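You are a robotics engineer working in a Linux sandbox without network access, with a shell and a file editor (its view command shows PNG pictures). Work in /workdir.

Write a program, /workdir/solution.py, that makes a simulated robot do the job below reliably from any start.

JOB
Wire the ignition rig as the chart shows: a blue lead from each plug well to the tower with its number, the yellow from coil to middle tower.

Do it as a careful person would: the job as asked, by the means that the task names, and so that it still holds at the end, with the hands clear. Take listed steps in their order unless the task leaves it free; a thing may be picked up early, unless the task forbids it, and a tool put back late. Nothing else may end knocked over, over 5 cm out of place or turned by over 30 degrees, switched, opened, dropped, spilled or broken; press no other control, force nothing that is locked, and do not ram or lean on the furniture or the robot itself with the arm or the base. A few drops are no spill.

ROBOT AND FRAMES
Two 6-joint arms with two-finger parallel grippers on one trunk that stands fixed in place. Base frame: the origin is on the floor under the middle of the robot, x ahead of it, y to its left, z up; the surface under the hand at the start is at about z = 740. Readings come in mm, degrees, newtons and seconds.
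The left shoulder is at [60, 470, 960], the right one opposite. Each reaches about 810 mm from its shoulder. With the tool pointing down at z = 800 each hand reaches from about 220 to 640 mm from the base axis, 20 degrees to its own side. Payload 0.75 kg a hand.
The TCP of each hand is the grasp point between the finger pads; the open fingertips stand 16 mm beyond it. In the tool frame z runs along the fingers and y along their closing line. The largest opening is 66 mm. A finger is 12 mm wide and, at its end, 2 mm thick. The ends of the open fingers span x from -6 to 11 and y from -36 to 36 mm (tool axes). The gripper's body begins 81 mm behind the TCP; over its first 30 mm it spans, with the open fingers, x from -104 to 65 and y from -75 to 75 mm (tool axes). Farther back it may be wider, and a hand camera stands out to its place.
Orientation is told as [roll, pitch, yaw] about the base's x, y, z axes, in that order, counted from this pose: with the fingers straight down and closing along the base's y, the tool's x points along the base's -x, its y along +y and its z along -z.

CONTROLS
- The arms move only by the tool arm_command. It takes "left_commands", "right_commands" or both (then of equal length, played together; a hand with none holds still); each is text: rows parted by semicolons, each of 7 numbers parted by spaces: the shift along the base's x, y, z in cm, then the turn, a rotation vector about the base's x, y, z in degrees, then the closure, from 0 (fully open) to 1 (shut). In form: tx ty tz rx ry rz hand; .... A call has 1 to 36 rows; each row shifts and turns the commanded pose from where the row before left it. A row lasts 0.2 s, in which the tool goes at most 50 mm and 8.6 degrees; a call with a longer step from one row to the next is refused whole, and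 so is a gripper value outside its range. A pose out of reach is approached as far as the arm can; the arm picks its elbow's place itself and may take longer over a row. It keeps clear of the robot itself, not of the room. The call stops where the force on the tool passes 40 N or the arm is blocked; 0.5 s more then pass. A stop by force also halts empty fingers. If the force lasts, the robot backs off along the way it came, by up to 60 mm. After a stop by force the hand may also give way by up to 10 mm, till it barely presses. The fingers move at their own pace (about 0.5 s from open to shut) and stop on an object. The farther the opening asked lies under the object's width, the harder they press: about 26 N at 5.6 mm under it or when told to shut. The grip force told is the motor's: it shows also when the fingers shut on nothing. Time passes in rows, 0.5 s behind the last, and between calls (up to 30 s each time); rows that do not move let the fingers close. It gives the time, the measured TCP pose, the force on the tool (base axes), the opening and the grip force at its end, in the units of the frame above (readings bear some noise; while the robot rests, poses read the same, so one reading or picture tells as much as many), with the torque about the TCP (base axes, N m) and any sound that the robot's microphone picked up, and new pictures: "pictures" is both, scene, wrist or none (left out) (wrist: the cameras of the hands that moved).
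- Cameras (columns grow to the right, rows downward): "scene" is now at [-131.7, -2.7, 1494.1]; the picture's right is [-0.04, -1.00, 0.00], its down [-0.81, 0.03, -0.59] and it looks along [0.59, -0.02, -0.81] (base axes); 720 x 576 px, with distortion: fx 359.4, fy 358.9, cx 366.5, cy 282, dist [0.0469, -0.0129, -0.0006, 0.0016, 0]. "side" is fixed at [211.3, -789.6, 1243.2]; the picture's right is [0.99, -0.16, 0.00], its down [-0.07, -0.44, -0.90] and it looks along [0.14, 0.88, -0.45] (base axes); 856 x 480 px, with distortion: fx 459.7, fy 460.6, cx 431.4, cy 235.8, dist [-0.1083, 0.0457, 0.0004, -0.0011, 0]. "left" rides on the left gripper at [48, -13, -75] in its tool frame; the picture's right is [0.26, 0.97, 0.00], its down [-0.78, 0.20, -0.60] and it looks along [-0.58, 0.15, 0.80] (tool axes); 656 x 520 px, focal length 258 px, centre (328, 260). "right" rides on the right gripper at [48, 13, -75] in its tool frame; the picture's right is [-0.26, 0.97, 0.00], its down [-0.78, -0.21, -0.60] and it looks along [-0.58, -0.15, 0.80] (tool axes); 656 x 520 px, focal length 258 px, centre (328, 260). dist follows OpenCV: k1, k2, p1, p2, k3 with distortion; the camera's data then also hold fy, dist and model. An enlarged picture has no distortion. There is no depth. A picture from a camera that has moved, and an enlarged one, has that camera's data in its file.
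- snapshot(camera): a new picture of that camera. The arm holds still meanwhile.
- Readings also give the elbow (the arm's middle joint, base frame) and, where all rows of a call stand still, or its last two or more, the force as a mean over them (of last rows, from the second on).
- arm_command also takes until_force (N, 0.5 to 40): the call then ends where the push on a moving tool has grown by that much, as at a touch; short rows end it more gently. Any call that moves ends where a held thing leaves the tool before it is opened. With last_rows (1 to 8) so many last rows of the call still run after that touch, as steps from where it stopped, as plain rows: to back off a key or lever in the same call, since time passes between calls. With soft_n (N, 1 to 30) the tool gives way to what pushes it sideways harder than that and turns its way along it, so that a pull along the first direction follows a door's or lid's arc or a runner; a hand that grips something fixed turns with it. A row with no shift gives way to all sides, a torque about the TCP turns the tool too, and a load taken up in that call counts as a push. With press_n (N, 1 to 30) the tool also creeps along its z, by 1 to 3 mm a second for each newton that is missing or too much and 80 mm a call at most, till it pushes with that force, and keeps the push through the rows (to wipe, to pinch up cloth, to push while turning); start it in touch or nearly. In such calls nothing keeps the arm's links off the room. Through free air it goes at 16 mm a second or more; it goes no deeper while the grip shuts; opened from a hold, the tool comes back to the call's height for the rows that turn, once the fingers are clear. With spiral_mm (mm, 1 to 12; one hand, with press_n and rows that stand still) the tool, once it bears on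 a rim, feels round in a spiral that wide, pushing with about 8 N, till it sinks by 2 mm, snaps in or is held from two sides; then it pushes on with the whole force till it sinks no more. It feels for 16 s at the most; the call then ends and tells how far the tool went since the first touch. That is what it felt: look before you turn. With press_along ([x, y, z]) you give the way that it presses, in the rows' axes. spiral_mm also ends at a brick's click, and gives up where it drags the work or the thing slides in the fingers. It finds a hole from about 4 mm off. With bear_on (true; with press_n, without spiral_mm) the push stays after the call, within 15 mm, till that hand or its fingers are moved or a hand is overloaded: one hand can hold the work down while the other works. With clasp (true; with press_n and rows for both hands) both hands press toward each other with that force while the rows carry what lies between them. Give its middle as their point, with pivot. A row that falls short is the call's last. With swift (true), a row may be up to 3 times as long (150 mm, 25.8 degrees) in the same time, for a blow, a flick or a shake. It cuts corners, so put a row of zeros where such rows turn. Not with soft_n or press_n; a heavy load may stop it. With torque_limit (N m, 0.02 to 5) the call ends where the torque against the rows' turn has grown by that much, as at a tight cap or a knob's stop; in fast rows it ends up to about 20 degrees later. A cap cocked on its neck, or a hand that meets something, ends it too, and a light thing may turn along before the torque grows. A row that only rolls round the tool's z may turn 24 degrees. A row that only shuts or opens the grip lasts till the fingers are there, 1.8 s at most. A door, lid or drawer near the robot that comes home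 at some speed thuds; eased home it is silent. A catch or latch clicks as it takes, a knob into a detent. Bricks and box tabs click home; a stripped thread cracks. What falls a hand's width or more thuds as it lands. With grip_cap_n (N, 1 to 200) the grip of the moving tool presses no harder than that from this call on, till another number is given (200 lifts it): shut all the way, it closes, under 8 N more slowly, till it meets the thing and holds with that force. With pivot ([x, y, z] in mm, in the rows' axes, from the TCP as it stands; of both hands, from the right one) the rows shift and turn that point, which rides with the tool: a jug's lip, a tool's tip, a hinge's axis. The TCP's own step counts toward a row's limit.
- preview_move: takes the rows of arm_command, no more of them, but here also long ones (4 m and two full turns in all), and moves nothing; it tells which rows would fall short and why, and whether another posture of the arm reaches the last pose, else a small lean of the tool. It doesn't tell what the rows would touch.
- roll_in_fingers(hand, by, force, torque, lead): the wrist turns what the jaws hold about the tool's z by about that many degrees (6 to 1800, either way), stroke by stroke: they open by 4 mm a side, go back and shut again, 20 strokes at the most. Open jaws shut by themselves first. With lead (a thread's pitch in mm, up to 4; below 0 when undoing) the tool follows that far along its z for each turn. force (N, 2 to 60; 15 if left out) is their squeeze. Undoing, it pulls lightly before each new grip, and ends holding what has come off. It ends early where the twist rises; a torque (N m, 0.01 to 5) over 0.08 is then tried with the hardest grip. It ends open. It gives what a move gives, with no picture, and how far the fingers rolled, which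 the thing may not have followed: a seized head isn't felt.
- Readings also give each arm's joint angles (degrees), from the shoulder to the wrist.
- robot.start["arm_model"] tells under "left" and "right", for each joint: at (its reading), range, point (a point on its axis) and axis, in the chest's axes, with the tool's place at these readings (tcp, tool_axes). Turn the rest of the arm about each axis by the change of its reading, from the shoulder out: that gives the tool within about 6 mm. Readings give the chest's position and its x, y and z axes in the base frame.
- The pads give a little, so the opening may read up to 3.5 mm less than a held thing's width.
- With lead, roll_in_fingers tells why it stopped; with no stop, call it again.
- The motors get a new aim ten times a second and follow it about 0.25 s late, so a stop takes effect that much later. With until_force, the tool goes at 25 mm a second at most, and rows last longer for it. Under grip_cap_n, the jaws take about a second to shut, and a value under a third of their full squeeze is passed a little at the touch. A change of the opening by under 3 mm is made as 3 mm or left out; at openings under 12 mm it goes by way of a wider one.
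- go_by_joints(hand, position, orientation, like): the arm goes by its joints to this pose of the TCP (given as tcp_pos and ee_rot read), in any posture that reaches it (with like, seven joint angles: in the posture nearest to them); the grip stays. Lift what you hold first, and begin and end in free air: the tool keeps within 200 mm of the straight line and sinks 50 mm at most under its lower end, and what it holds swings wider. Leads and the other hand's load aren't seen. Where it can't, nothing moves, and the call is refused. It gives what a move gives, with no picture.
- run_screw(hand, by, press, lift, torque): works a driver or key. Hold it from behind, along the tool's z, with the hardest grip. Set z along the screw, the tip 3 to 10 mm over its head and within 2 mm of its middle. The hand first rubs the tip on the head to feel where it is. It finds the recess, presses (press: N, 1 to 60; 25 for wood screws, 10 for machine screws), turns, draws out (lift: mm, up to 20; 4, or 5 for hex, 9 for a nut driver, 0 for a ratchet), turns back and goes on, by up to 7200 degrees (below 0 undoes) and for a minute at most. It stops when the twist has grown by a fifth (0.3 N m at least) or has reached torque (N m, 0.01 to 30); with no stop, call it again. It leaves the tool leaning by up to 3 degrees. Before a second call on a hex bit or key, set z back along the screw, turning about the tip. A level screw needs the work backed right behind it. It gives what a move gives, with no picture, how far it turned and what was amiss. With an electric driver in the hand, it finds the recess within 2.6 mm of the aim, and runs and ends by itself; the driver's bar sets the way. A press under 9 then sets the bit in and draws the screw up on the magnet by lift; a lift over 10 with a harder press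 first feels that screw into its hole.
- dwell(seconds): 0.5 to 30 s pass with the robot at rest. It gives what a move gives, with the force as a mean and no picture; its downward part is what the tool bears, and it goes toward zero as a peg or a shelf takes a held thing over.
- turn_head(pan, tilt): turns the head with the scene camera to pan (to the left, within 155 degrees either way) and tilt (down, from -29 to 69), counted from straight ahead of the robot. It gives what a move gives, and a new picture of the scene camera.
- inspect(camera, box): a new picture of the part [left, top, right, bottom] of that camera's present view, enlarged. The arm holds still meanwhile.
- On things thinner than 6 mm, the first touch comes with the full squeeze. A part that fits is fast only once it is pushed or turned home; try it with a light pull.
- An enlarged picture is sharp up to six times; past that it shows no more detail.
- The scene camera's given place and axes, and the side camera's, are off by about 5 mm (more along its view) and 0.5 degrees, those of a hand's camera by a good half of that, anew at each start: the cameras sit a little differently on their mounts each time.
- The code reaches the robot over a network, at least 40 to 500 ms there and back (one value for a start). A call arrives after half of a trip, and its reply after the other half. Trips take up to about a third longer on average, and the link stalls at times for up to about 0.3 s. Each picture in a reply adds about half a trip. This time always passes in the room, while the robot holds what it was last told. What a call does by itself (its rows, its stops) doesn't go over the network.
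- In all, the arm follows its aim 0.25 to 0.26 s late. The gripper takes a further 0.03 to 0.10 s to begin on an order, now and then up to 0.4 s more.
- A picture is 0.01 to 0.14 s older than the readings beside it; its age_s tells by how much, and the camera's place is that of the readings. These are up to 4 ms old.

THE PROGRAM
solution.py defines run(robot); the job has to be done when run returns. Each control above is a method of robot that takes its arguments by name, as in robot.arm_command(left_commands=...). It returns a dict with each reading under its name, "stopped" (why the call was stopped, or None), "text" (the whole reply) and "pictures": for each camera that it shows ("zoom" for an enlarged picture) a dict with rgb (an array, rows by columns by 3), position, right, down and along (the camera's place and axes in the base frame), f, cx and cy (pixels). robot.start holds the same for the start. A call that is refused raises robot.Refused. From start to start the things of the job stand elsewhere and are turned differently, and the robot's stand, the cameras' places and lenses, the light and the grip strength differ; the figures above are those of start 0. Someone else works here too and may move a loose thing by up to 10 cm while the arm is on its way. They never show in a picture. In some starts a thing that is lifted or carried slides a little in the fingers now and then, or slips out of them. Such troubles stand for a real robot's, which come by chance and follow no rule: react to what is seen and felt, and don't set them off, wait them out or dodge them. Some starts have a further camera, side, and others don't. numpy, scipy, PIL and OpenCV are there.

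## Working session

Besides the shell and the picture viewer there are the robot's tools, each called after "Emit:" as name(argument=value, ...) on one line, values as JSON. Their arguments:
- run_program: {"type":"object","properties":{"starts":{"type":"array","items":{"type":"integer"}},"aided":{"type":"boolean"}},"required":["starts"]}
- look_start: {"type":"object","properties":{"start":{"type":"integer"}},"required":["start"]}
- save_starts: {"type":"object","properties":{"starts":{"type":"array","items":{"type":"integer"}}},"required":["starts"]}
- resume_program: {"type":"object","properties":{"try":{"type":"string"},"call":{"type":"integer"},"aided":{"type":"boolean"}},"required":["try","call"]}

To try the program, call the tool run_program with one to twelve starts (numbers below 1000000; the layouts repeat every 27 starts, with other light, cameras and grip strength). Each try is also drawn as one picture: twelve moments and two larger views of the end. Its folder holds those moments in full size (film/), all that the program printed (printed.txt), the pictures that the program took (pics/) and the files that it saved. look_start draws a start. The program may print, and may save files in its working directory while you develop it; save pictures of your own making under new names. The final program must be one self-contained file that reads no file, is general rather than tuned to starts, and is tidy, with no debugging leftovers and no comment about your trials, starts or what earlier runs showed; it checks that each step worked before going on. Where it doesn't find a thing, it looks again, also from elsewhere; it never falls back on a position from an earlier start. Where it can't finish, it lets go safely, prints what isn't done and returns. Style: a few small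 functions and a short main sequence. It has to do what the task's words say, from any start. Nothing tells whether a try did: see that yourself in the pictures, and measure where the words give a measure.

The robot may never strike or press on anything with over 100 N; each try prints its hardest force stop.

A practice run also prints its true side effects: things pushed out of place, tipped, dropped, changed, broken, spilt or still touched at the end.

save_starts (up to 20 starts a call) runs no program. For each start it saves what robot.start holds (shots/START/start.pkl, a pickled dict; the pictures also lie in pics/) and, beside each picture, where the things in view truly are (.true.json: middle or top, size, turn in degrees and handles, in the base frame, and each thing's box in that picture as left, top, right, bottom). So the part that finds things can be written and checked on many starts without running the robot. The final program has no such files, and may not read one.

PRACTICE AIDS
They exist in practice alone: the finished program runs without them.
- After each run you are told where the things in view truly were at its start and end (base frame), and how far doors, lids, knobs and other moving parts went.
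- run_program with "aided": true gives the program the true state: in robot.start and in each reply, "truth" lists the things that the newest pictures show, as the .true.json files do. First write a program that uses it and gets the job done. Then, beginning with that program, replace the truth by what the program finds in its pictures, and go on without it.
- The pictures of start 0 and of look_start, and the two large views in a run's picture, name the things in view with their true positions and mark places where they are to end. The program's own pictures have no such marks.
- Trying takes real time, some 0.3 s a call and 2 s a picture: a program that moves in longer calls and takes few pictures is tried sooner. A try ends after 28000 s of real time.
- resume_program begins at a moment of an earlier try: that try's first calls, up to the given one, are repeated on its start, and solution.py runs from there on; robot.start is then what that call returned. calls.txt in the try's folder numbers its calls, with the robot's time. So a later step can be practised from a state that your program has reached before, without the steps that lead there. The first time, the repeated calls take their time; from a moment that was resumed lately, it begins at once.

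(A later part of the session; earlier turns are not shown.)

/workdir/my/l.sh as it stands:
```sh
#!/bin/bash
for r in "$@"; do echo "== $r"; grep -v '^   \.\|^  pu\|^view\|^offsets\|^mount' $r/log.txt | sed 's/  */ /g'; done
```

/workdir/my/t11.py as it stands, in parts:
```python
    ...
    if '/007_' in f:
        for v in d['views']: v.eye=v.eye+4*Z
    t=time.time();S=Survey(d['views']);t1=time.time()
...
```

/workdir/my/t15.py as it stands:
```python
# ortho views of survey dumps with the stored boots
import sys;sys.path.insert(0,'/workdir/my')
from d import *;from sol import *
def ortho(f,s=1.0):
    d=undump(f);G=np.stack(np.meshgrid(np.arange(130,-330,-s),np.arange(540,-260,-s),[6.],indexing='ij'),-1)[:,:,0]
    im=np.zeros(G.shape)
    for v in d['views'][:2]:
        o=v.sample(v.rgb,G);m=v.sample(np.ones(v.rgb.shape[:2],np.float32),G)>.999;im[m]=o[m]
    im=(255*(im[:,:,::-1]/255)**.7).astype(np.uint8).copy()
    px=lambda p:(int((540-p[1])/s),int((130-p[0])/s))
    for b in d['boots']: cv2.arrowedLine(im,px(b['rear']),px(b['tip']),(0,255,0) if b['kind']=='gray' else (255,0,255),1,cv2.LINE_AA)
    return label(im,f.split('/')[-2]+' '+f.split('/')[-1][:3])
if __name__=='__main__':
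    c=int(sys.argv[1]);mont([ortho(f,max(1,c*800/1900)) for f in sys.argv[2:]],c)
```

Emit:
run_program(starts=[163,150,153,135,137,138,139,141,144,145,146,147])

```text
start 163: the program ran to its end; ended at 1387 s after 1007 calls; force stops 0; side effects: ign lead0 a on the floor; ign lead2 b on the floor; ign lead0 b is still touched; picture: runs/037_start163/film.png
truly, at the start (base frame, mm): ignition lead middle [283.0, -52.0, 745.0]; plug boot middle [273.0, 203.0, 749.0], turned -174.0 degrees; tower boot middle [293.0, -301.0, 748.0], turned 2.0 degrees; ignition lead middle [349.0, 64.0, 745.0]; plug boot middle [369.0, 317.0, 749.0], turned -11.0 degrees; tower boot middle [364.0, -184.0, 748.0], turned 13.0 degrees; ignition lead middle [415.0, -103.0, 749.0]; plug boot middle [526.0, 122.0, 759.0], turned -82.0 degrees; tower boot middle [372.0, -345.0, 748.0], turned 180.0 degrees; ignition lead middle [510.0, -91.0, 745.0]; plug boot middle [508.0, 164.0, 749.0], turned 4.0 degrees; tower boot middle [479.0, -337.0, 748.0], turned 168.0 degrees; coil lead middle [594.0, -108.0, 768.0]; tower boot middle [466.0, -3.0, 749.0], turned -137.0 degrees; tower boot middle [727.0, -185.0, 830.0], turned 67.0 degrees; flange nut middle [435.0, 330.0, 746.0], turned -90.0 degrees
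truly, at the end (base frame, mm): ignition lead middle [123.0, -298.0, 38.0]; plug boot middle [152.0, -543.0, 10.0], turned -173.0 degrees; tower boot middle [83.0, -97.0, 160.0], turned -81.0 degrees; ignition lead middle [402.0, -120.0, 774.0]; plug boot middle [536.0, -40.0, 802.0], turned -90.0 degrees; tower boot middle [530.0, -201.0, 792.0], turned -102.0 degrees; ignition lead middle [254.0, 133.0, 35.0]; plug boot middle [13.0, 168.0, 55.0], turned -112.0 degrees; tower boot middle [487.0, 196.0, 9.0], turned 114.0 degrees; ignition lead middle [412.0, -22.0, 776.0]; plug boot middle [536.0, 100.0, 802.0], turned 89.0 degrees; tower boot middle [530.0, -149.0, 792.0], turned -93.0 degrees; coil lead middle [440.0, -235.0, 802.0]; tower boot middle [530.0, -295.0, 802.0], turned 89.0 degrees; tower boot middle [530.0, -175.0, 818.0], turned -92.0 degrees; large tappet middle [310.0, 435.0, 754.0], turned -90.0 degrees
Setback: a boot doesn't lie where it seemed to.
Setback: a boot sits badly in the fingers.
Setback: no blue lead can be taken.
Setback: no blue lead can be taken.
Setback: no blue lead can be taken.
Setback: no blue lead can be taken.
Setback: no blue lead can be taken.
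Setback: no blue lead can be taken.
Setback: no blue lead can be taken.
Setback: no blue lead can be taken.
Setback: no blue lead can be taken.
Setback: no blue lead can be taken.
Setback: no blue lead can be taken.
Setback: no blue lead can be taken.
Setback: no blue lead can be taken.
Setback: no blue lead can be taken.
Setback: no blue lead can be taken.
Setback: no blue lead can be taken.
Setback: no blue lead can be taken.
Setback: no blue lead can be taken.
Setback: no blue lead can be taken.
Setback: no blue lead can be taken.
Setback: no blue lead can be taken.
Setback: no blue lead can be taken.
Setback: no blue lead can be taken.
Not plugged: well 1, well 3, tower 1, tower 3

start 150: the program ran to its end; ended at 805 s after 602 calls; force stops 0; side effects: none; picture: runs/037_start150/film.png
truly, at the start (base frame, mm): ignition lead middle [261.0, 44.0, 745.0]; plug boot middle [297.0, 296.0, 749.0], turned 177.0 degrees; tower boot middle [224.0, -203.0, 748.0], turned 176.0 degrees; ignition lead middle [286.0, 31.0, 751.0]; plug boot middle [241.0, 281.0, 750.0], turned -161.0 degrees; tower boot middle [302.0, -218.0, 748.0], turned -1.0 degrees; ignition lead middle [311.0, -113.0, 745.0]; plug boot middle [311.0, 142.0, 749.0], turned -177.0 degrees; tower boot middle [309.0, -363.0, 748.0], turned 2.0 degrees; ignition lead middle [359.0, -48.0, 745.0]; plug boot middle [356.0, 207.0, 749.0], turned -175.0 degrees; tower boot middle [363.0, -298.0, 748.0], turned 0.0 degrees; coil lead middle [430.0, -109.0, 745.0]; tower boot middle [406.0, 59.0, 748.0], turned 9.0 degrees; tower boot middle [455.0, -277.0, 748.0], turned -172.0 degrees; flange nut middle [385.0, 330.0, 746.0], turned -90.0 degrees
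truly, at the end (base frame, mm): ignition lead middle [358.0, -84.0, 808.0]; plug boot middle [486.0, 30.0, 802.0], turned -87.0 degrees; tower boot middle [480.0, -201.0, 844.0], turned -91.0 degrees; ignition lead middle [377.0, 9.0, 802.0]; plug boot middle [486.0, 170.0, 802.0], turned -90.0 degrees; tower boot middle [480.0, -149.0, 844.0], turned -91.0 degrees; ignition lead middle [352.0, -120.0, 775.0]; plug boot middle [486.0, -40.0, 802.0], turned -90.0 degrees; tower boot middle [480.0, -201.0, 792.0], turned -87.0 degrees; ignition lead middle [362.0, -23.0, 775.0]; plug boot middle [486.0, 100.0, 802.0], turned -81.0 degrees; tower boot middle [480.0, -149.0, 792.0], turned 144.0 degrees; coil lead middle [390.0, -235.0, 803.0]; tower boot middle [480.0, -295.0, 802.0], turned 90.0 degrees; tower boot middle [480.0, -175.0, 818.0], turned 90.0 degrees; large tappet middle [260.0, 435.0, 754.0], turned -90.0 degrees
All five leads are plugged in.

start 153: the program ran to its end; ended at 771 s after 695 calls; force stops 0; side effects: none; picture: runs/037_start153/film.png
truly, at the start (base frame, mm): ignition lead middle [248.0, 34.0, 745.0]; plug boot middle [245.0, 289.0, 749.0], turned -176.0 degrees; tower boot middle [251.0, -216.0, 748.0], turned 0.0 degrees; ignition lead middle [281.0, -49.0, 745.0]; plug boot middle [284.0, 206.0, 749.0], turned -177.0 degrees; tower boot middle [278.0, -299.0, 748.0], turned -1.0 degrees; ignition lead middle [332.0, 31.0, 745.0]; plug boot middle [323.0, 286.0, 749.0], turned -174.0 degrees; tower boot middle [341.0, -218.0, 748.0], turned 1.0 degrees; ignition lead middle [438.0, -35.0, 745.0]; plug boot middle [464.0, 219.0, 749.0], turned 176.0 degrees; tower boot middle [413.0, -283.0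, 748.0], turned -5.0 degrees; coil lead middle [430.0, -18.0, 748.0]; tower boot middle [419.0, 151.0, 748.0], turned 3.0 degrees; tower boot middle [445.0, -187.0, 749.0], turned -159.0 degrees; flange nut middle [385.0, 380.0, 746.0], turned -90.0 degrees
truly, at the end (base frame, mm): ignition lead middle [358.0, -35.0, 808.0]; plug boot middle [486.0, 80.0, 802.0], turned -91.0 degrees; tower boot middle [480.0, -151.0, 844.0], turned -93.0 degrees; ignition lead middle [378.0, 59.0, 801.0]; plug boot middle [486.0, 220.0, 802.0], turned -88.0 degrees; tower boot middle [480.0, -98.0, 844.0], turned -96.0 degrees; ignition lead middle [353.0, -68.0, 773.0]; plug boot middle [486.0, 10.0, 802.0], turned 83.0 degrees; tower boot middle [480.0, -151.0, 792.0], turned 130.0 degrees; ignition lead middle [362.0, 28.0, 776.0]; plug boot middle [486.0, 150.0, 802.0], turned 89.0 degrees; tower boot middle [480.0, -99.0, 792.0], turned 139.0 degrees; coil lead middle [390.0, -186.0, 804.0]; tower boot middle [480.0, -245.0, 802.0], turned 91.0 degrees; tower boot middle [480.0, -125.0, 818.0], turned 90.0 degrees; flange nut middle [385.0, 430.0, 746.0], turned -90.0 degrees
All five leads are plugged in.

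start 135: the program ran to its end; ended at 909 s after 605 calls; force stops 0; side effects: none; picture: runs/037_start135/film.png
truly, at the start (base frame, mm): ignition lead middle [224.0, -18.0, 745.0]; plug boot middle [223.0, 237.0, 749.0], turned -176.0 degrees; tower boot middle [225.0, -268.0, 748.0], turned 0.0 degrees; ignition lead middle [284.0, 75.0, 745.0]; plug boot middle [302.0, 330.0, 749.0], turned 180.0 degrees; tower boot middle [266.0, -174.0, 748.0], turned -5.0 degrees; ignition lead middle [296.0, -64.0, 745.0]; plug boot middle [316.0, 191.0, 749.0], turned 179.0 degrees; tower boot middle [277.0, -313.0, 748.0], turned -5.0 degrees; ignition lead middle [443.0, 66.0, 745.0]; plug boot middle [421.0, 320.0, 749.0], turned -173.0 degrees; tower boot middle [457.0, -183.0, 748.0], turned 158.0 degrees; coil lead middle [389.0, -48.0, 745.0]; tower boot middle [334.0, 112.0, 748.0], turned -159.0 degrees; tower boot middle [425.0, -213.0, 748.0], turned 9.0 degrees; flange nut middle [385.0, 380.0, 746.0], turned -90.0 degrees
truly, at the end (base frame, mm): ignition lead middle [358.0, -35.0, 807.0]; plug boot middle [486.0, 80.0, 802.0], turned -91.0 degrees; tower boot middle [480.0, -151.0, 844.0], turned -92.0 degrees; ignition lead middle [378.0, 60.0, 802.0]; plug boot middle [486.0, 220.0, 802.0], turned 89.0 degrees; tower boot middle [480.0, -98.0, 844.0], turned 140.0 degrees; ignition lead middle [352.0, -70.0, 774.0]; plug boot middle [486.0, 10.0, 802.0], turned -89.0 degrees; tower boot middle [480.0, -151.0, 792.0], turned -95.0 degrees; ignition lead middle [362.0, 26.0, 776.0]; plug boot middle [486.0, 150.0, 802.0], turned 70.0 degrees; tower boot middle [480.0, -99.0, 792.0], turned 91.0 degrees; coil lead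 middle [390.0, -186.0, 802.0]; tower boot middle [480.0, -245.0, 802.0], turned 91.0 degrees; tower boot middle [480.0, -125.0, 818.0], turned 100.0 degrees; flange nut middle [385.0, 430.0, 746.0], turned -90.0 degrees
All five leads are plugged in.

start 137: the program ran to its end; ended at 789 s after 678 calls; force stops 0; side effects: none; picture: runs/037_start137/film.png
truly, at the start (base frame, mm): ignition lead middle [233.0, -62.0, 745.0]; plug boot middle [227.0, 193.0, 749.0], turned -175.0 degrees; tower boot middle [239.0, -311.0, 748.0], turned 1.0 degrees; ignition lead middle [285.0, -57.0, 745.0]; plug boot middle [294.0, 198.0, 749.0], turned -178.0 degrees; tower boot middle [276.0, -306.0, 748.0], turned -3.0 degrees; ignition lead middle [335.0, -54.0, 745.0]; plug boot middle [340.0, 201.0, 749.0], turned -178.0 degrees; tower boot middle [329.0, -303.0, 748.0], turned -2.0 degrees; ignition lead middle [373.0, -13.0, 745.0]; plug boot middle [378.0, 242.0, 749.0], turned -177.0 degrees; tower boot middle [368.0, -262.0, 748.0], turned -2.0 degrees; coil lead middle [414.0, -13.0, 745.0]; tower boot middle [410.0, 156.0, 748.0], turned 2.0 degrees; tower boot middle [419.0, -183.0, 748.0], turned -178.0 degrees; flange nut middle [385.0, 330.0, 746.0], turned -90.0 degrees
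truly, at the end (base frame, mm): ignition lead middle [358.0, -86.0, 807.0]; plug boot middle [486.0, 30.0, 802.0], turned -88.0 degrees; tower boot middle [480.0, -201.0, 844.0], turned -92.0 degrees; ignition lead middle [379.0, 9.0, 801.0]; plug boot middle [486.0, 170.0, 802.0], turned -88.0 degrees; tower boot middle [480.0, -149.0, 844.0], turned -115.0 degrees; ignition lead middle [352.0, -121.0, 774.0]; plug boot middle [486.0, -40.0, 802.0], turned -88.0 degrees; tower boot middle [480.0, -201.0, 792.0], turned -84.0 degrees; ignition lead middle [362.0, -24.0, 774.0]; plug boot middle [486.0, 100.0, 802.0], turned -83.0 degrees; tower boot middle [480.0, -149.0, 792.0], turned 120.0 degrees; coil lead middle [390.0, -235.0, 802.0]; tower boot middle [480.0, -295.0, 802.0], turned 92.0 degrees; tower boot middle [480.0, -175.0, 818.0], turned -92.0 degrees; large tappet middle [260.0, 435.0, 754.0], turned -90.0 degrees
Setback: a boot sits badly in the fingers.
All five leads are plugged in.

start 138: the program ran to its end; ended at 745 s after 616 calls; force stops 0; side effects: none; picture: runs/037_start138/film.png
truly, at the start (base frame, mm): ignition lead middle [234.0, -16.0, 745.0]; plug boot middle [232.0, 239.0, 749.0], turned -176.0 degrees; tower boot middle [236.0, -265.0, 748.0], turned 0.0 degrees; ignition lead middle [290.0, 10.0, 745.0]; plug boot middle [288.0, 265.0, 749.0], turned -176.0 degrees; tower boot middle [291.0, -239.0, 748.0], turned 0.0 degrees; ignition lead middle [336.0, -2.0, 745.0]; plug boot middle [337.0, 253.0, 749.0], turned -176.0 degrees; tower boot middle [335.0, -251.0, 748.0], turned -1.0 degrees; ignition lead middle [386.0, -31.0, 745.0]; plug boot middle [387.0, 224.0, 749.0], turned -177.0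 degrees; tower boot middle [384.0, -280.0, 748.0], turned -1.0 degrees; coil lead middle [460.0, -93.0, 745.0]; tower boot middle [454.0, 76.0, 748.0], turned 2.0 degrees; tower boot middle [466.0, -263.0, 748.0], turned -178.0 degrees; flange nut middle [385.0, 380.0, 746.0], turned -90.0 degrees
truly, at the end (base frame, mm): ignition lead middle [358.0, -36.0, 808.0]; plug boot middle [486.0, 80.0, 802.0], turned -89.0 degrees; tower boot middle [480.0, -151.0, 844.0], turned -92.0 degrees; ignition lead middle [378.0, 59.0, 802.0]; plug boot middle [486.0, 220.0, 802.0], turned -89.0 degrees; tower boot middle [480.0, -99.0, 844.0], turned 123.0 degrees; ignition lead middle [352.0, -69.0, 774.0]; plug boot middle [486.0, 10.0, 802.0], turned 88.0 degrees; tower boot middle [480.0, -151.0, 792.0], turned 91.0 degrees; ignition lead middle [362.0, 27.0, 776.0]; plug boot middle [486.0, 150.0, 802.0], turned 75.0 degrees; tower boot middle [480.0, -99.0, 792.0], turned 96.0 degrees; coil lead middle [390.0, -185.0, 803.0]; tower boot middle [480.0, -245.0, 802.0], turned 91.0 degrees; tower boot middle [480.0, -125.0, 818.0], turned -91.0 degrees; flange nut middle [385.0, 430.0, 746.0], turned -90.0 degrees
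All five leads are plugged in.

start 139: the program ran to its end; ended at 877 s after 545 calls; force stops 0; side effects: none; picture: runs/037_start139/film.png
truly, at the start (base frame, mm): ignition lead middle [267.0, 70.0, 745.0]; plug boot middle [297.0, 323.0, 749.0], turned -12.0 degrees; tower boot middle [246.0, -179.0, 749.0], turned 175.0 degrees; ignition lead middle [281.0, -47.0, 747.0]; plug boot middle [279.0, 208.0, 756.0], turned 175.0 degrees; tower boot middle [287.0, -296.0, 749.0], turned 0.0 degrees; ignition lead middle [323.0, -56.0, 745.0]; plug boot middle [322.0, 199.0, 749.0], turned -176.0 degrees; tower boot middle [324.0, -306.0, 748.0], turned 0.0 degrees; ignition lead middle [385.0, 27.0, 745.0]; plug boot middle [408.0, 281.0, 749.0], turned 179.0 degrees; tower boot middle [362.0, -222.0, 748.0], turned -6.0 degrees; coil lead middle [440.0, 20.0, 745.0]; tower boot middle [438.0, 190.0, 748.0], turned 1.0 degrees; tower boot middle [442.0, -149.0, 748.0], turned -179.0 degrees; flange nut middle [385.0, 380.0, 746.0], turned -90.0 degrees
truly, at the end (base frame, mm): ignition lead middle [358.0, -36.0, 809.0]; plug boot middle [486.0, 80.0, 802.0], turned -88.0 degrees; tower boot middle [480.0, -151.0, 844.0], turned 95.0 degrees; ignition lead middle [379.0, 60.0, 803.0]; plug boot middle [486.0, 220.0, 802.0], turned 90.0 degrees; tower boot middle [480.0, -98.0, 844.0], turned 89.0 degrees; ignition lead middle [352.0, -69.0, 775.0]; plug boot middle [486.0, 10.0, 802.0], turned -86.0 degrees; tower boot middle [480.0, -151.0, 792.0], turned -83.0 degrees; ignition lead middle [362.0, 27.0, 776.0]; plug boot middle [486.0, 150.0, 802.0], turned 72.0 degrees; tower boot middle [480.0, -99.0, 792.0], turned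 -100.0 degrees; coil lead middle [390.0, -185.0, 803.0]; tower boot middle [480.0, -245.0, 802.0], turned 93.0 degrees; tower boot middle [480.0, -125.0, 818.0], turned -93.0 degrees; flange nut middle [385.0, 430.0, 746.0], turned -90.0 degrees
All five leads are plugged in.

start 141: the program ran to its end; ended at 1170 s after 742 calls; force stops 0; side effects: none; picture: runs/037_start141/film.png
truly, at the start (base frame, mm): ignition lead middle [251.0, -33.0, 745.0]; plug boot middle [250.0, 222.0, 749.0], turned -176.0 degrees; tower boot middle [251.0, -283.0, 748.0], turned -1.0 degrees; ignition lead middle [298.0, 6.0, 745.0]; plug boot middle [297.0, 261.0, 749.0], turned -176.0 degrees; tower boot middle [299.0, -244.0, 748.0], turned 0.0 degrees; ignition lead middle [342.0, -36.0, 745.0]; plug boot middle [342.0, 219.0, 749.0], turned -176.0 degrees; tower boot middle [343.0, -285.0, 748.0], turned -1.0 degrees; ignition lead middle [412.0, 0.0, 747.0]; plug boot middle [474.0, 247.0, 749.0], turned 162.0 degrees; tower boot middle [384.0, -247.0, 748.0], turned -2.0 degrees; coil lead middle [408.0, 70.0, 745.0]; tower boot middle [363.0, 232.0, 748.0], turned 12.0 degrees; tower boot middle [476.0, -85.0, 748.0], turned -153.0 degrees; flange nut middle [385.0, 380.0, 746.0], turned -90.0 degrees
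truly, at the end (base frame, mm): ignition lead middle [358.0, -35.0, 809.0]; plug boot middle [486.0, 80.0, 802.0], turned -93.0 degrees; tower boot middle [480.0, -151.0, 844.0], turned -93.0 degrees; ignition lead middle [376.0, 60.0, 803.0]; plug boot middle [486.0, 220.0, 802.0], turned -89.0 degrees; tower boot middle [480.0, -98.0, 844.0], turned -92.0 degrees; ignition lead middle [352.0, -70.0, 773.0]; plug boot middle [486.0, 10.0, 802.0], turned 73.0 degrees; tower boot middle [480.0, -151.0, 792.0], turned -106.0 degrees; ignition lead middle [362.0, 26.0, 780.0]; plug boot middle [486.0, 150.0, 802.0], turned 91.0 degrees; tower boot middle [480.0, -99.0, 792.0], turned 89.0 degrees; coil lead middle [389.0, -184.0, 802.0]; tower boot middle [480.0, -125.0, 818.0], turned -91.0 degrees; tower boot middle [480.0, -245.0, 802.0], turned -90.0 degrees; flange nut middle [385.0, 430.0, 746.0], turned -90.0 degrees
Setback: a boot sits badly in the fingers.
Setback: a boot sits badly in the fingers.
Setback: a boot sits badly in the fingers.
All five leads are plugged in.

start 144: the program ran to its end; ended at 908 s after 692 calls; force stops 0; side effects: none; picture: runs/037_start144/film.png
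truly, at the start (base frame, mm): ignition lead middle [236.0, 19.0, 745.0]; plug boot middle [246.0, 274.0, 749.0], turned -178.0 degrees; tower boot middle [227.0, -230.0, 748.0], turned -3.0 degrees; ignition lead middle [291.0, 11.0, 745.0]; plug boot middle [293.0, 266.0, 749.0], turned -177.0 degrees; tower boot middle [288.0, -239.0, 748.0], turned -1.0 degrees; ignition lead middle [332.0, -7.0, 745.0]; plug boot middle [339.0, 247.0, 749.0], turned -178.0 degrees; tower boot middle [325.0, -257.0, 748.0], turned -2.0 degrees; ignition lead middle [381.0, -12.0, 745.0]; plug boot middle [384.0, 243.0, 749.0], turned -177.0 degrees; tower boot middle [378.0, -261.0, 748.0], turned -1.0 degrees; coil lead middle [450.0, -106.0, 745.0]; tower boot middle [439.0, 64.0, 748.0], turned 4.0 degrees; tower boot middle [461.0, -275.0, 748.0], turned -176.0 degrees; flange nut middle [385.0, 380.0, 746.0], turned -90.0 degrees
truly, at the end (base frame, mm): ignition lead middle [358.0, -35.0, 807.0]; plug boot middle [486.0, 80.0, 802.0], turned -91.0 degrees; tower boot middle [480.0, -151.0, 844.0], turned -93.0 degrees; ignition lead middle [378.0, 59.0, 802.0]; plug boot middle [486.0, 220.0, 802.0], turned -61.0 degrees; tower boot middle [480.0, -99.0, 844.0], turned -104.0 degrees; ignition lead middle [352.0, -73.0, 773.0]; plug boot middle [486.0, 10.0, 802.0], turned 84.0 degrees; tower boot middle [480.0, -151.0, 792.0], turned 94.0 degrees; ignition lead middle [362.0, 25.0, 775.0]; plug boot middle [486.0, 150.0, 802.0], turned -88.0 degrees; tower boot middle [480.0, -99.0, 792.0], turned 96.0 degrees; coil lead middle [389.0, -185.0, 805.0]; tower boot middle [480.0, -125.0, 818.0], turned -91.0 degrees; tower boot middle [480.0, -245.0, 802.0], turned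 -90.0 degrees; flange nut middle [385.0, 430.0, 746.0], turned -90.0 degrees
Setback: a boot sits badly in the fingers.
All five leads are plugged in.

start 145: the program ran to its end; ended at 826 s after 539 calls; force stops 0; side effects: none; picture: runs/037_start145/film.png
truly, at the start (base frame, mm): ignition lead middle [254.0, 1.0, 745.0]; plug boot middle [253.0, 256.0, 749.0], turned -176.0 degrees; tower boot middle [255.0, -249.0, 748.0], turned 0.0 degrees; ignition lead middle [291.0, 7.0, 745.0]; plug boot middle [291.0, 262.0, 749.0], turned -176.0 degrees; tower boot middle [291.0, -242.0, 748.0], turned -1.0 degrees; ignition lead middle [328.0, 3.0, 745.0]; plug boot middle [326.0, 259.0, 749.0], turned -176.0 degrees; tower boot middle [330.0, -246.0, 748.0], turned 0.0 degrees; ignition lead middle [388.0, 57.0, 745.0]; plug boot middle [411.0, 311.0, 749.0], turned 179.0 degrees; tower boot middle [366.0, -192.0, 748.0], turned -6.0 degrees; coil lead middle [458.0, -91.0, 745.0]; tower boot middle [467.0, 78.0, 748.0], turned -3.0 degrees; tower boot middle [449.0, -260.0, 748.0], turned 177.0 degrees; flange nut middle [385.0, 380.0, 746.0], turned -90.0 degrees
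truly, at the end (base frame, mm): ignition lead middle [358.0, -35.0, 808.0]; plug boot middle [486.0, 80.0, 802.0], turned -90.0 degrees; tower boot middle [480.0, -151.0, 844.0], turned -93.0 degrees; ignition lead middle [378.0, 60.0, 802.0]; plug boot middle [486.0, 220.0, 802.0], turned 81.0 degrees; tower boot middle [480.0, -98.0, 844.0], turned 101.0 degrees; ignition lead middle [352.0, -69.0, 775.0]; plug boot middle [486.0, 10.0, 802.0], turned -91.0 degrees; tower boot middle [480.0, -151.0, 792.0], turned -89.0 degrees; ignition lead middle [362.0, 27.0, 775.0]; plug boot middle [486.0, 150.0, 802.0], turned 56.0 degrees; tower boot middle [480.0, -99.0, 792.0], turned -96.0 degrees; coil lead middle [390.0, -185.0, 804.0]; tower boot middle [480.0, -245.0, 802.0], turned 90.0 degrees; tower boot middle [480.0, -125.0, 818.0], turned 90.0 degrees; flange nut middle [385.0, 430.0, 746.0], turned -90.0 degrees
All five leads are plugged in.

start 146: the program ran to its end; ended at 772 s after 590 calls; force stops 0; side effects: none; picture: runs/037_start146/film.png
truly, at the start (base frame, mm): ignition lead middle [260.0, 69.0, 745.0]; plug boot middle [250.0, 324.0, 749.0], turned -174.0 degrees; tower boot middle [268.0, -180.0, 748.0], turned 1.0 degrees; ignition lead middle [290.0, -34.0, 745.0]; plug boot middle [296.0, 221.0, 749.0], turned -178.0 degrees; tower boot middle [284.0, -283.0, 748.0], turned -2.0 degrees; ignition lead middle [331.0, -23.0, 745.0]; plug boot middle [331.0, 232.0, 749.0], turned -176.0 degrees; tower boot middle [331.0, -273.0, 748.0], turned -1.0 degrees; ignition lead middle [378.0, 8.0, 745.0]; plug boot middle [373.0, 263.0, 749.0], turned -175.0 degrees; tower boot middle [383.0, -242.0, 748.0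], turned 1.0 degrees; coil lead middle [436.0, 67.0, 745.0]; tower boot middle [440.0, 236.0, 748.0], turned -1.0 degrees; tower boot middle [432.0, -103.0, 748.0], turned 179.0 degrees; flange nut middle [385.0, 380.0, 746.0], turned -90.0 degrees
truly, at the end (base frame, mm): ignition lead middle [358.0, -36.0, 808.0]; plug boot middle [486.0, 80.0, 802.0], turned -91.0 degrees; tower boot middle [480.0, -151.0, 844.0], turned -98.0 degrees; ignition lead middle [378.0, 59.0, 802.0]; plug boot middle [486.0, 220.0, 802.0], turned -58.0 degrees; tower boot middle [480.0, -98.0, 844.0], turned 137.0 degrees; ignition lead middle [352.0, -70.0, 774.0]; plug boot middle [486.0, 10.0, 802.0], turned 64.0 degrees; tower boot middle [480.0, -151.0, 791.0], turned -118.0 degrees; ignition lead middle [362.0, 27.0, 776.0]; plug boot middle [486.0, 150.0, 802.0], turned 42.0 degrees; tower boot middle [480.0, -99.0, 792.0], turned -105.0 degrees; coil lead middle [389.0, -185.0, 804.0]; tower boot middle [480.0, -125.0, 818.0], turned -90.0 degrees; tower boot middle [480.0, -245.0, 802.0], turned -90.0 degrees; flange nut middle [385.0, 430.0, 746.0], turned -90.0 degrees
Setback: a boot sits badly in the fingers.
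All five leads are plugged in.

start 147: the program ran to its end; ended at 789 s after 662 calls; force stops 0; side effects: none; picture: runs/037_start147/film.png
truly, at the start (base frame, mm): ignition lead middle [229.0, -7.0, 745.0]; plug boot middle [230.0, 248.0, 749.0], turned -177.0 degrees; tower boot middle [227.0, -256.0, 748.0], turned -1.0 degrees; ignition lead middle [280.0, -1.0, 745.0]; plug boot middle [274.0, 254.0, 749.0], turned -175.0 degrees; tower boot middle [287.0, -251.0, 748.0], turned 1.0 degrees; ignition lead middle [322.0, -44.0, 745.0]; plug boot middle [314.0, 211.0, 749.0], turned -174.0 degrees; tower boot middle [331.0, -294.0, 748.0], turned 1.0 degrees; ignition lead middle [424.0, -20.0, 745.0]; plug boot middle [422.0, 235.0, 749.0], turned -176.0 degrees; tower boot middle [426.0, -270.0, 748.0], turned 0.0 degrees; coil lead middle [455.0, -20.0, 745.0]; tower boot middle [458.0, 149.0, 748.0], turned -1.0 degrees; tower boot middle [453.0, -190.0, 748.0], turned 179.0 degrees
truly, at the end (base frame, mm): ignition lead middle [358.0, -36.0, 808.0]; plug boot middle [486.0, 80.0, 802.0], turned -92.0 degrees; tower boot middle [480.0, -151.0, 844.0], turned -92.0 degrees; ignition lead middle [378.0, 59.0, 802.0]; plug boot middle [486.0, 220.0, 802.0], turned -78.0 degrees; tower boot middle [480.0, -98.0, 844.0], turned 130.0 degrees; ignition lead middle [352.0, -69.0, 774.0]; plug boot middle [486.0, 10.0, 802.0], turned 28.0 degrees; tower boot middle [480.0, -151.0, 792.0], turned 93.0 degrees; ignition lead middle [362.0, 28.0, 775.0]; plug boot middle [486.0, 150.0, 802.0], turned 90.0 degrees; tower boot middle [480.0, -99.0, 792.0], turned 145.0 degrees; coil lead middle [389.0, -185.0, 805.0]; tower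 boot middle [480.0, -245.0, 802.0], turned 90.0 degrees; tower boot middle [480.0, -125.0, 818.0], turned 90.0 degrees; flange nut middle [385.0, 430.0, 746.0], turned -90.0 degrees
All five leads are plugged in.
```

```bash
cd /workdir && cp -r src src_037; my/l.sh runs/037_start163 | cut -c1-190 | head -75
```

```text
== runs/037_start163
head [ 532.7 -164.5 738.5] [0. 0. 0.4] 0.43
survey 11 4 bb(-176,482)79 yg(-72,167)134 bg(-168,-167)-89 bg(-61,-158)-99 bg(-248,-123)-87 bb(-267,366)94 bg(-177,-5)-81 bb(-13,289)53 bb(-34,328)90
doubts [[18.0, 18.0, 18.0, 1.9], [18.0, 18.0, 2.1, 18.0], [1.6, 11.2, 13.9, 18.0], [8.0, 3.1, 15.2, 18.0]]
crossing 12 [-33.2 260.4 7. ] 36 200
covers 1.00 True
lane [-228. -95. 0.]
tug left (array([-219., 434., 0.]), 90)
take 13 left gray [-74. 169.6 11.8] off [-1.9 2. 3.5] yaw 141 pitch -21 q 0.28 [0.13, -0.46, -0.88]
held [ 2.8 0.4 13.4] 10.30
survey 14 2 bb(-37,338)71 yg(-110,137)-54 yg(-224,441)98 bg(-62,-143)-76 bb(-169,480)74 bg(-171,-5)-81 bg(-248,-123)-87 bb(-269,367)90 bg(-250,171)-97
doubts [[3.0, 18.0, 18.0, 18.0], [18.0, -0.2, 18.0, 18.0], [18.0, 18.0, -1.8, 18.0]]
crossing 15 [-183. 431.2 7. ] 196 120
covers 1.00 True
lane [-150. -55. 0.]
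take 16 left gray [-230.3 440.5 13.3] off [-6.1 -0.5 4.9] yaw 97 pitch -4 q 0.40 [-0.05, 0.28, -0.96]
held [ 1.9 0.6 10.4] 10.30
take 17 right gray [-114.2 138.3 12.5] off [-3.8 0.3 4.2] yaw -55 pitch 2 q 0.38 [0.13, -0.17, -0.98]
held [1.7 1.4 8.7] 10.30
survey 18 2 bb(-37,338)71 bg(-62,-143)-76 bb(-168,480)75 yg(-147,273)88 yg(-144,-56)-88 bg(-248,-123)-87 bb(-269,367)90 bg(-251,170)-98 bg(-169,-6)-78
doubts [[-2.2, 18.0, 18.0, 18.0], [18.0, 18.0, 18.0, -2.2], [18.0, -2.0, 18.0, 18.0]]
crossing 19 [-181.9 430.6 7. ] 196 144
covers 0.00 False
tug right (array([-144.9, -165. , 0. ]), -90)
take 20 right gray [-149.5 -56.9 8.6] off [-4.6 0.1 0.3] yaw -88 pitch 1 q 0.40 [0.0, -0.33, -0.94]
held [ 3.1 -0.9 12. ] 10.60
survey 21 2 bb(-37,338)71 bg(-62,-143)-76 bb(-168,480)75 yg(-145,-165)-90 bg(-169,-5)-78 bg(-248,-123)-87 bb(-269,367)90 yg(-155,164)94 bg(-251,170)-98
doubts [[-1.9, 18.0, 18.0, 18.0], [18.0, -2.2, 18.0, 18.0], [18.0, 18.0, -1.9, 18.0]]
crossing 22 [-182.3 432.8 7. ] 196 140
covers 0.00 False
check 0
survey 23 4 yg(-149,165)93 bb(-37,338)71 bg(-245,170)-96 bg(-62,-143)-77 bb(-168,480)75 yg(-145,-165)-89 bg(-175,-9)-82 bg(-248,-123)-87 bb(-266,365)94
doubts [[18.0, -2.3, 18.0, 18.0], [18.0, 18.0, -2.8, 18.0], [18.0, 18.0, 18.0, -1.5]]
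crossing 24 [-182.3 431. 7. ] 196 140
take 25 left black [-43.8 337. 11.1] off [-6.4 -1.2 2.8] yaw 73 pitch 1 q 0.41 [0.45, 0.06, -0.89]
held [ 2.3 1.2 13.2] 11.50
take 26 right gray [ -68.5 -143.6 9.4] off [-5.9 0.2 1.3] yaw -78 pitch 1 q 0.41 [0.08, -0.33, -0.94]
held [ 4.3 3.1 10.6] 10.30
sight 27 tower 2 held [ 5.3 -0.9 10.2] tilt 20 dtip [ 1. -0.9 -0.1] 0.38 socket [-0.4 -1. -0.2] 0.28 gap 15.60
SNAP 17 [15.5 0.4 -0.2] [16.8 -0.2 -1.3]
sight 28 well 2 held [ 1.5 0.8 14.3] tilt 21 dtip [-0.7 1. 1.5] 0.38 socket [ 0.6 0.7 -1.4] 0.18 gap 17.30
SNAP 14 [25.5 0.3 -0.7] [25.8 0.2 -1.4]
check 2
survey 29 4 yg(-151,166)95 bg(-247,171)-96 bb(-168,480)75 yg(-145,-165)-89 bg(-174,-8)-83 bg(-248,-123)-87 bb(-268,366)94
doubts [[18.0, -2.7, 18.0], [18.0, 18.0, -1.8]]
crossing 30 [-183. 430.2 7. ] 196 108
tug right (array([-184.1, -160. , 0. ]), -90)
take 31 right gray [-175.8 -6.1 9.2] off [-1.7 2.7 0.3] yaw -82 pitch 1 q 0.40 [0.05, -0.38, -0.92]
held [ 3.8 -0.6 10.9] 10.30
check 2
survey 32 4 bg(-253,-142)-66 yg(-149,-168)-89 yg(-151,167)95 bg(-180,-161)-88 bb(-43,485)71 bb(-123,320)70 bb(-291,323)66 bb(-313,227)-87
doubts [[18.0, 18.0], [16.2, 1.4], [14.4, 18.0], [18.0, 18.0]]
crossing 33 [-177.3 99. 7. ] 192 32
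crossing 34 [-307. 269. 7.] 0 0
take 35 left black [-49.4 484. 13.5] off [-6.3 -1.1 5.4] yaw 71 pitch -2 q 0.44 [0.09, 0.28, -0.95]
held [ 4.8 3.8 17.2] 11.50
take 36 right gray [-176.3 15.4 0.6] off [ 8.1 0.5 -7.4] yaw -95 pitch -15 q 0.14 [-0.01, -0.36, -0.93]
take 37 right gray [-189. 11.8 42.2] off [-4.6 -3. 34.2] yaw -93 pitch -10 q 0.20 [-0.01, -0.36, -0.93]
TROUBLE a boot doesn't lie where it seemed to
EVENT 466.4 {'heard': 'thud, thud'}
EVENT 477.2 {'heard': 'thud, thud'}
check 2
survey 38 4 yg(-151,167)94 bb(-150,324)79 yg(-145,-165)-90 bg(-185,-164)-89
doubts [[1.3]]
take 39 left black [-155.7 323.8 13.2] off [-5. -1. 4.3] yaw 79 pitch -5 q 0.45 [0.04, 0.24, -0.97]
held [ 3.7 -1.4 6.7] 11.50
take 40 right gray [-191.1 -163.9 8.9] off [-5.3 0.4 0.6] yaw -89 pitch 1 q 0.40 [-0.01, -0.33, -0.94]
held [ 3.1 -0. 11.2] 10.60
sight 41 tower 4 held [ 3.4 -0.9 11.5] tilt 4 dtip [-1.7 -1. -9.1] 0.41 socket [ 0.8 -1.4 -1.2] 0.21 gap 15.40
TROUBLE a boot sits badly in the fingers
check 2
survey 42 4 yg(-150,167)94 bb(-185,401)80 yg(-145,-165)-90 bg(-222,-86)-86
doubts [[2.3]]
take 43 left black [-190.5 401.6 12.5] off [-5.1 0.4 4. ] yaw 82 pitch 1 q 0.45 [0.04, 0.33, -0.94]
held [2.8 0.3 9.3] 11.80
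```

```bash
cd /workdir && sed -i "s/for v in d\['views'\]:/for v in d['views'][:2]:/" my/t15.py; python3 my/t15.py 3 $(ls runs/037_start163/*survey.pkl | head -15)
```

```text
(no output)
```

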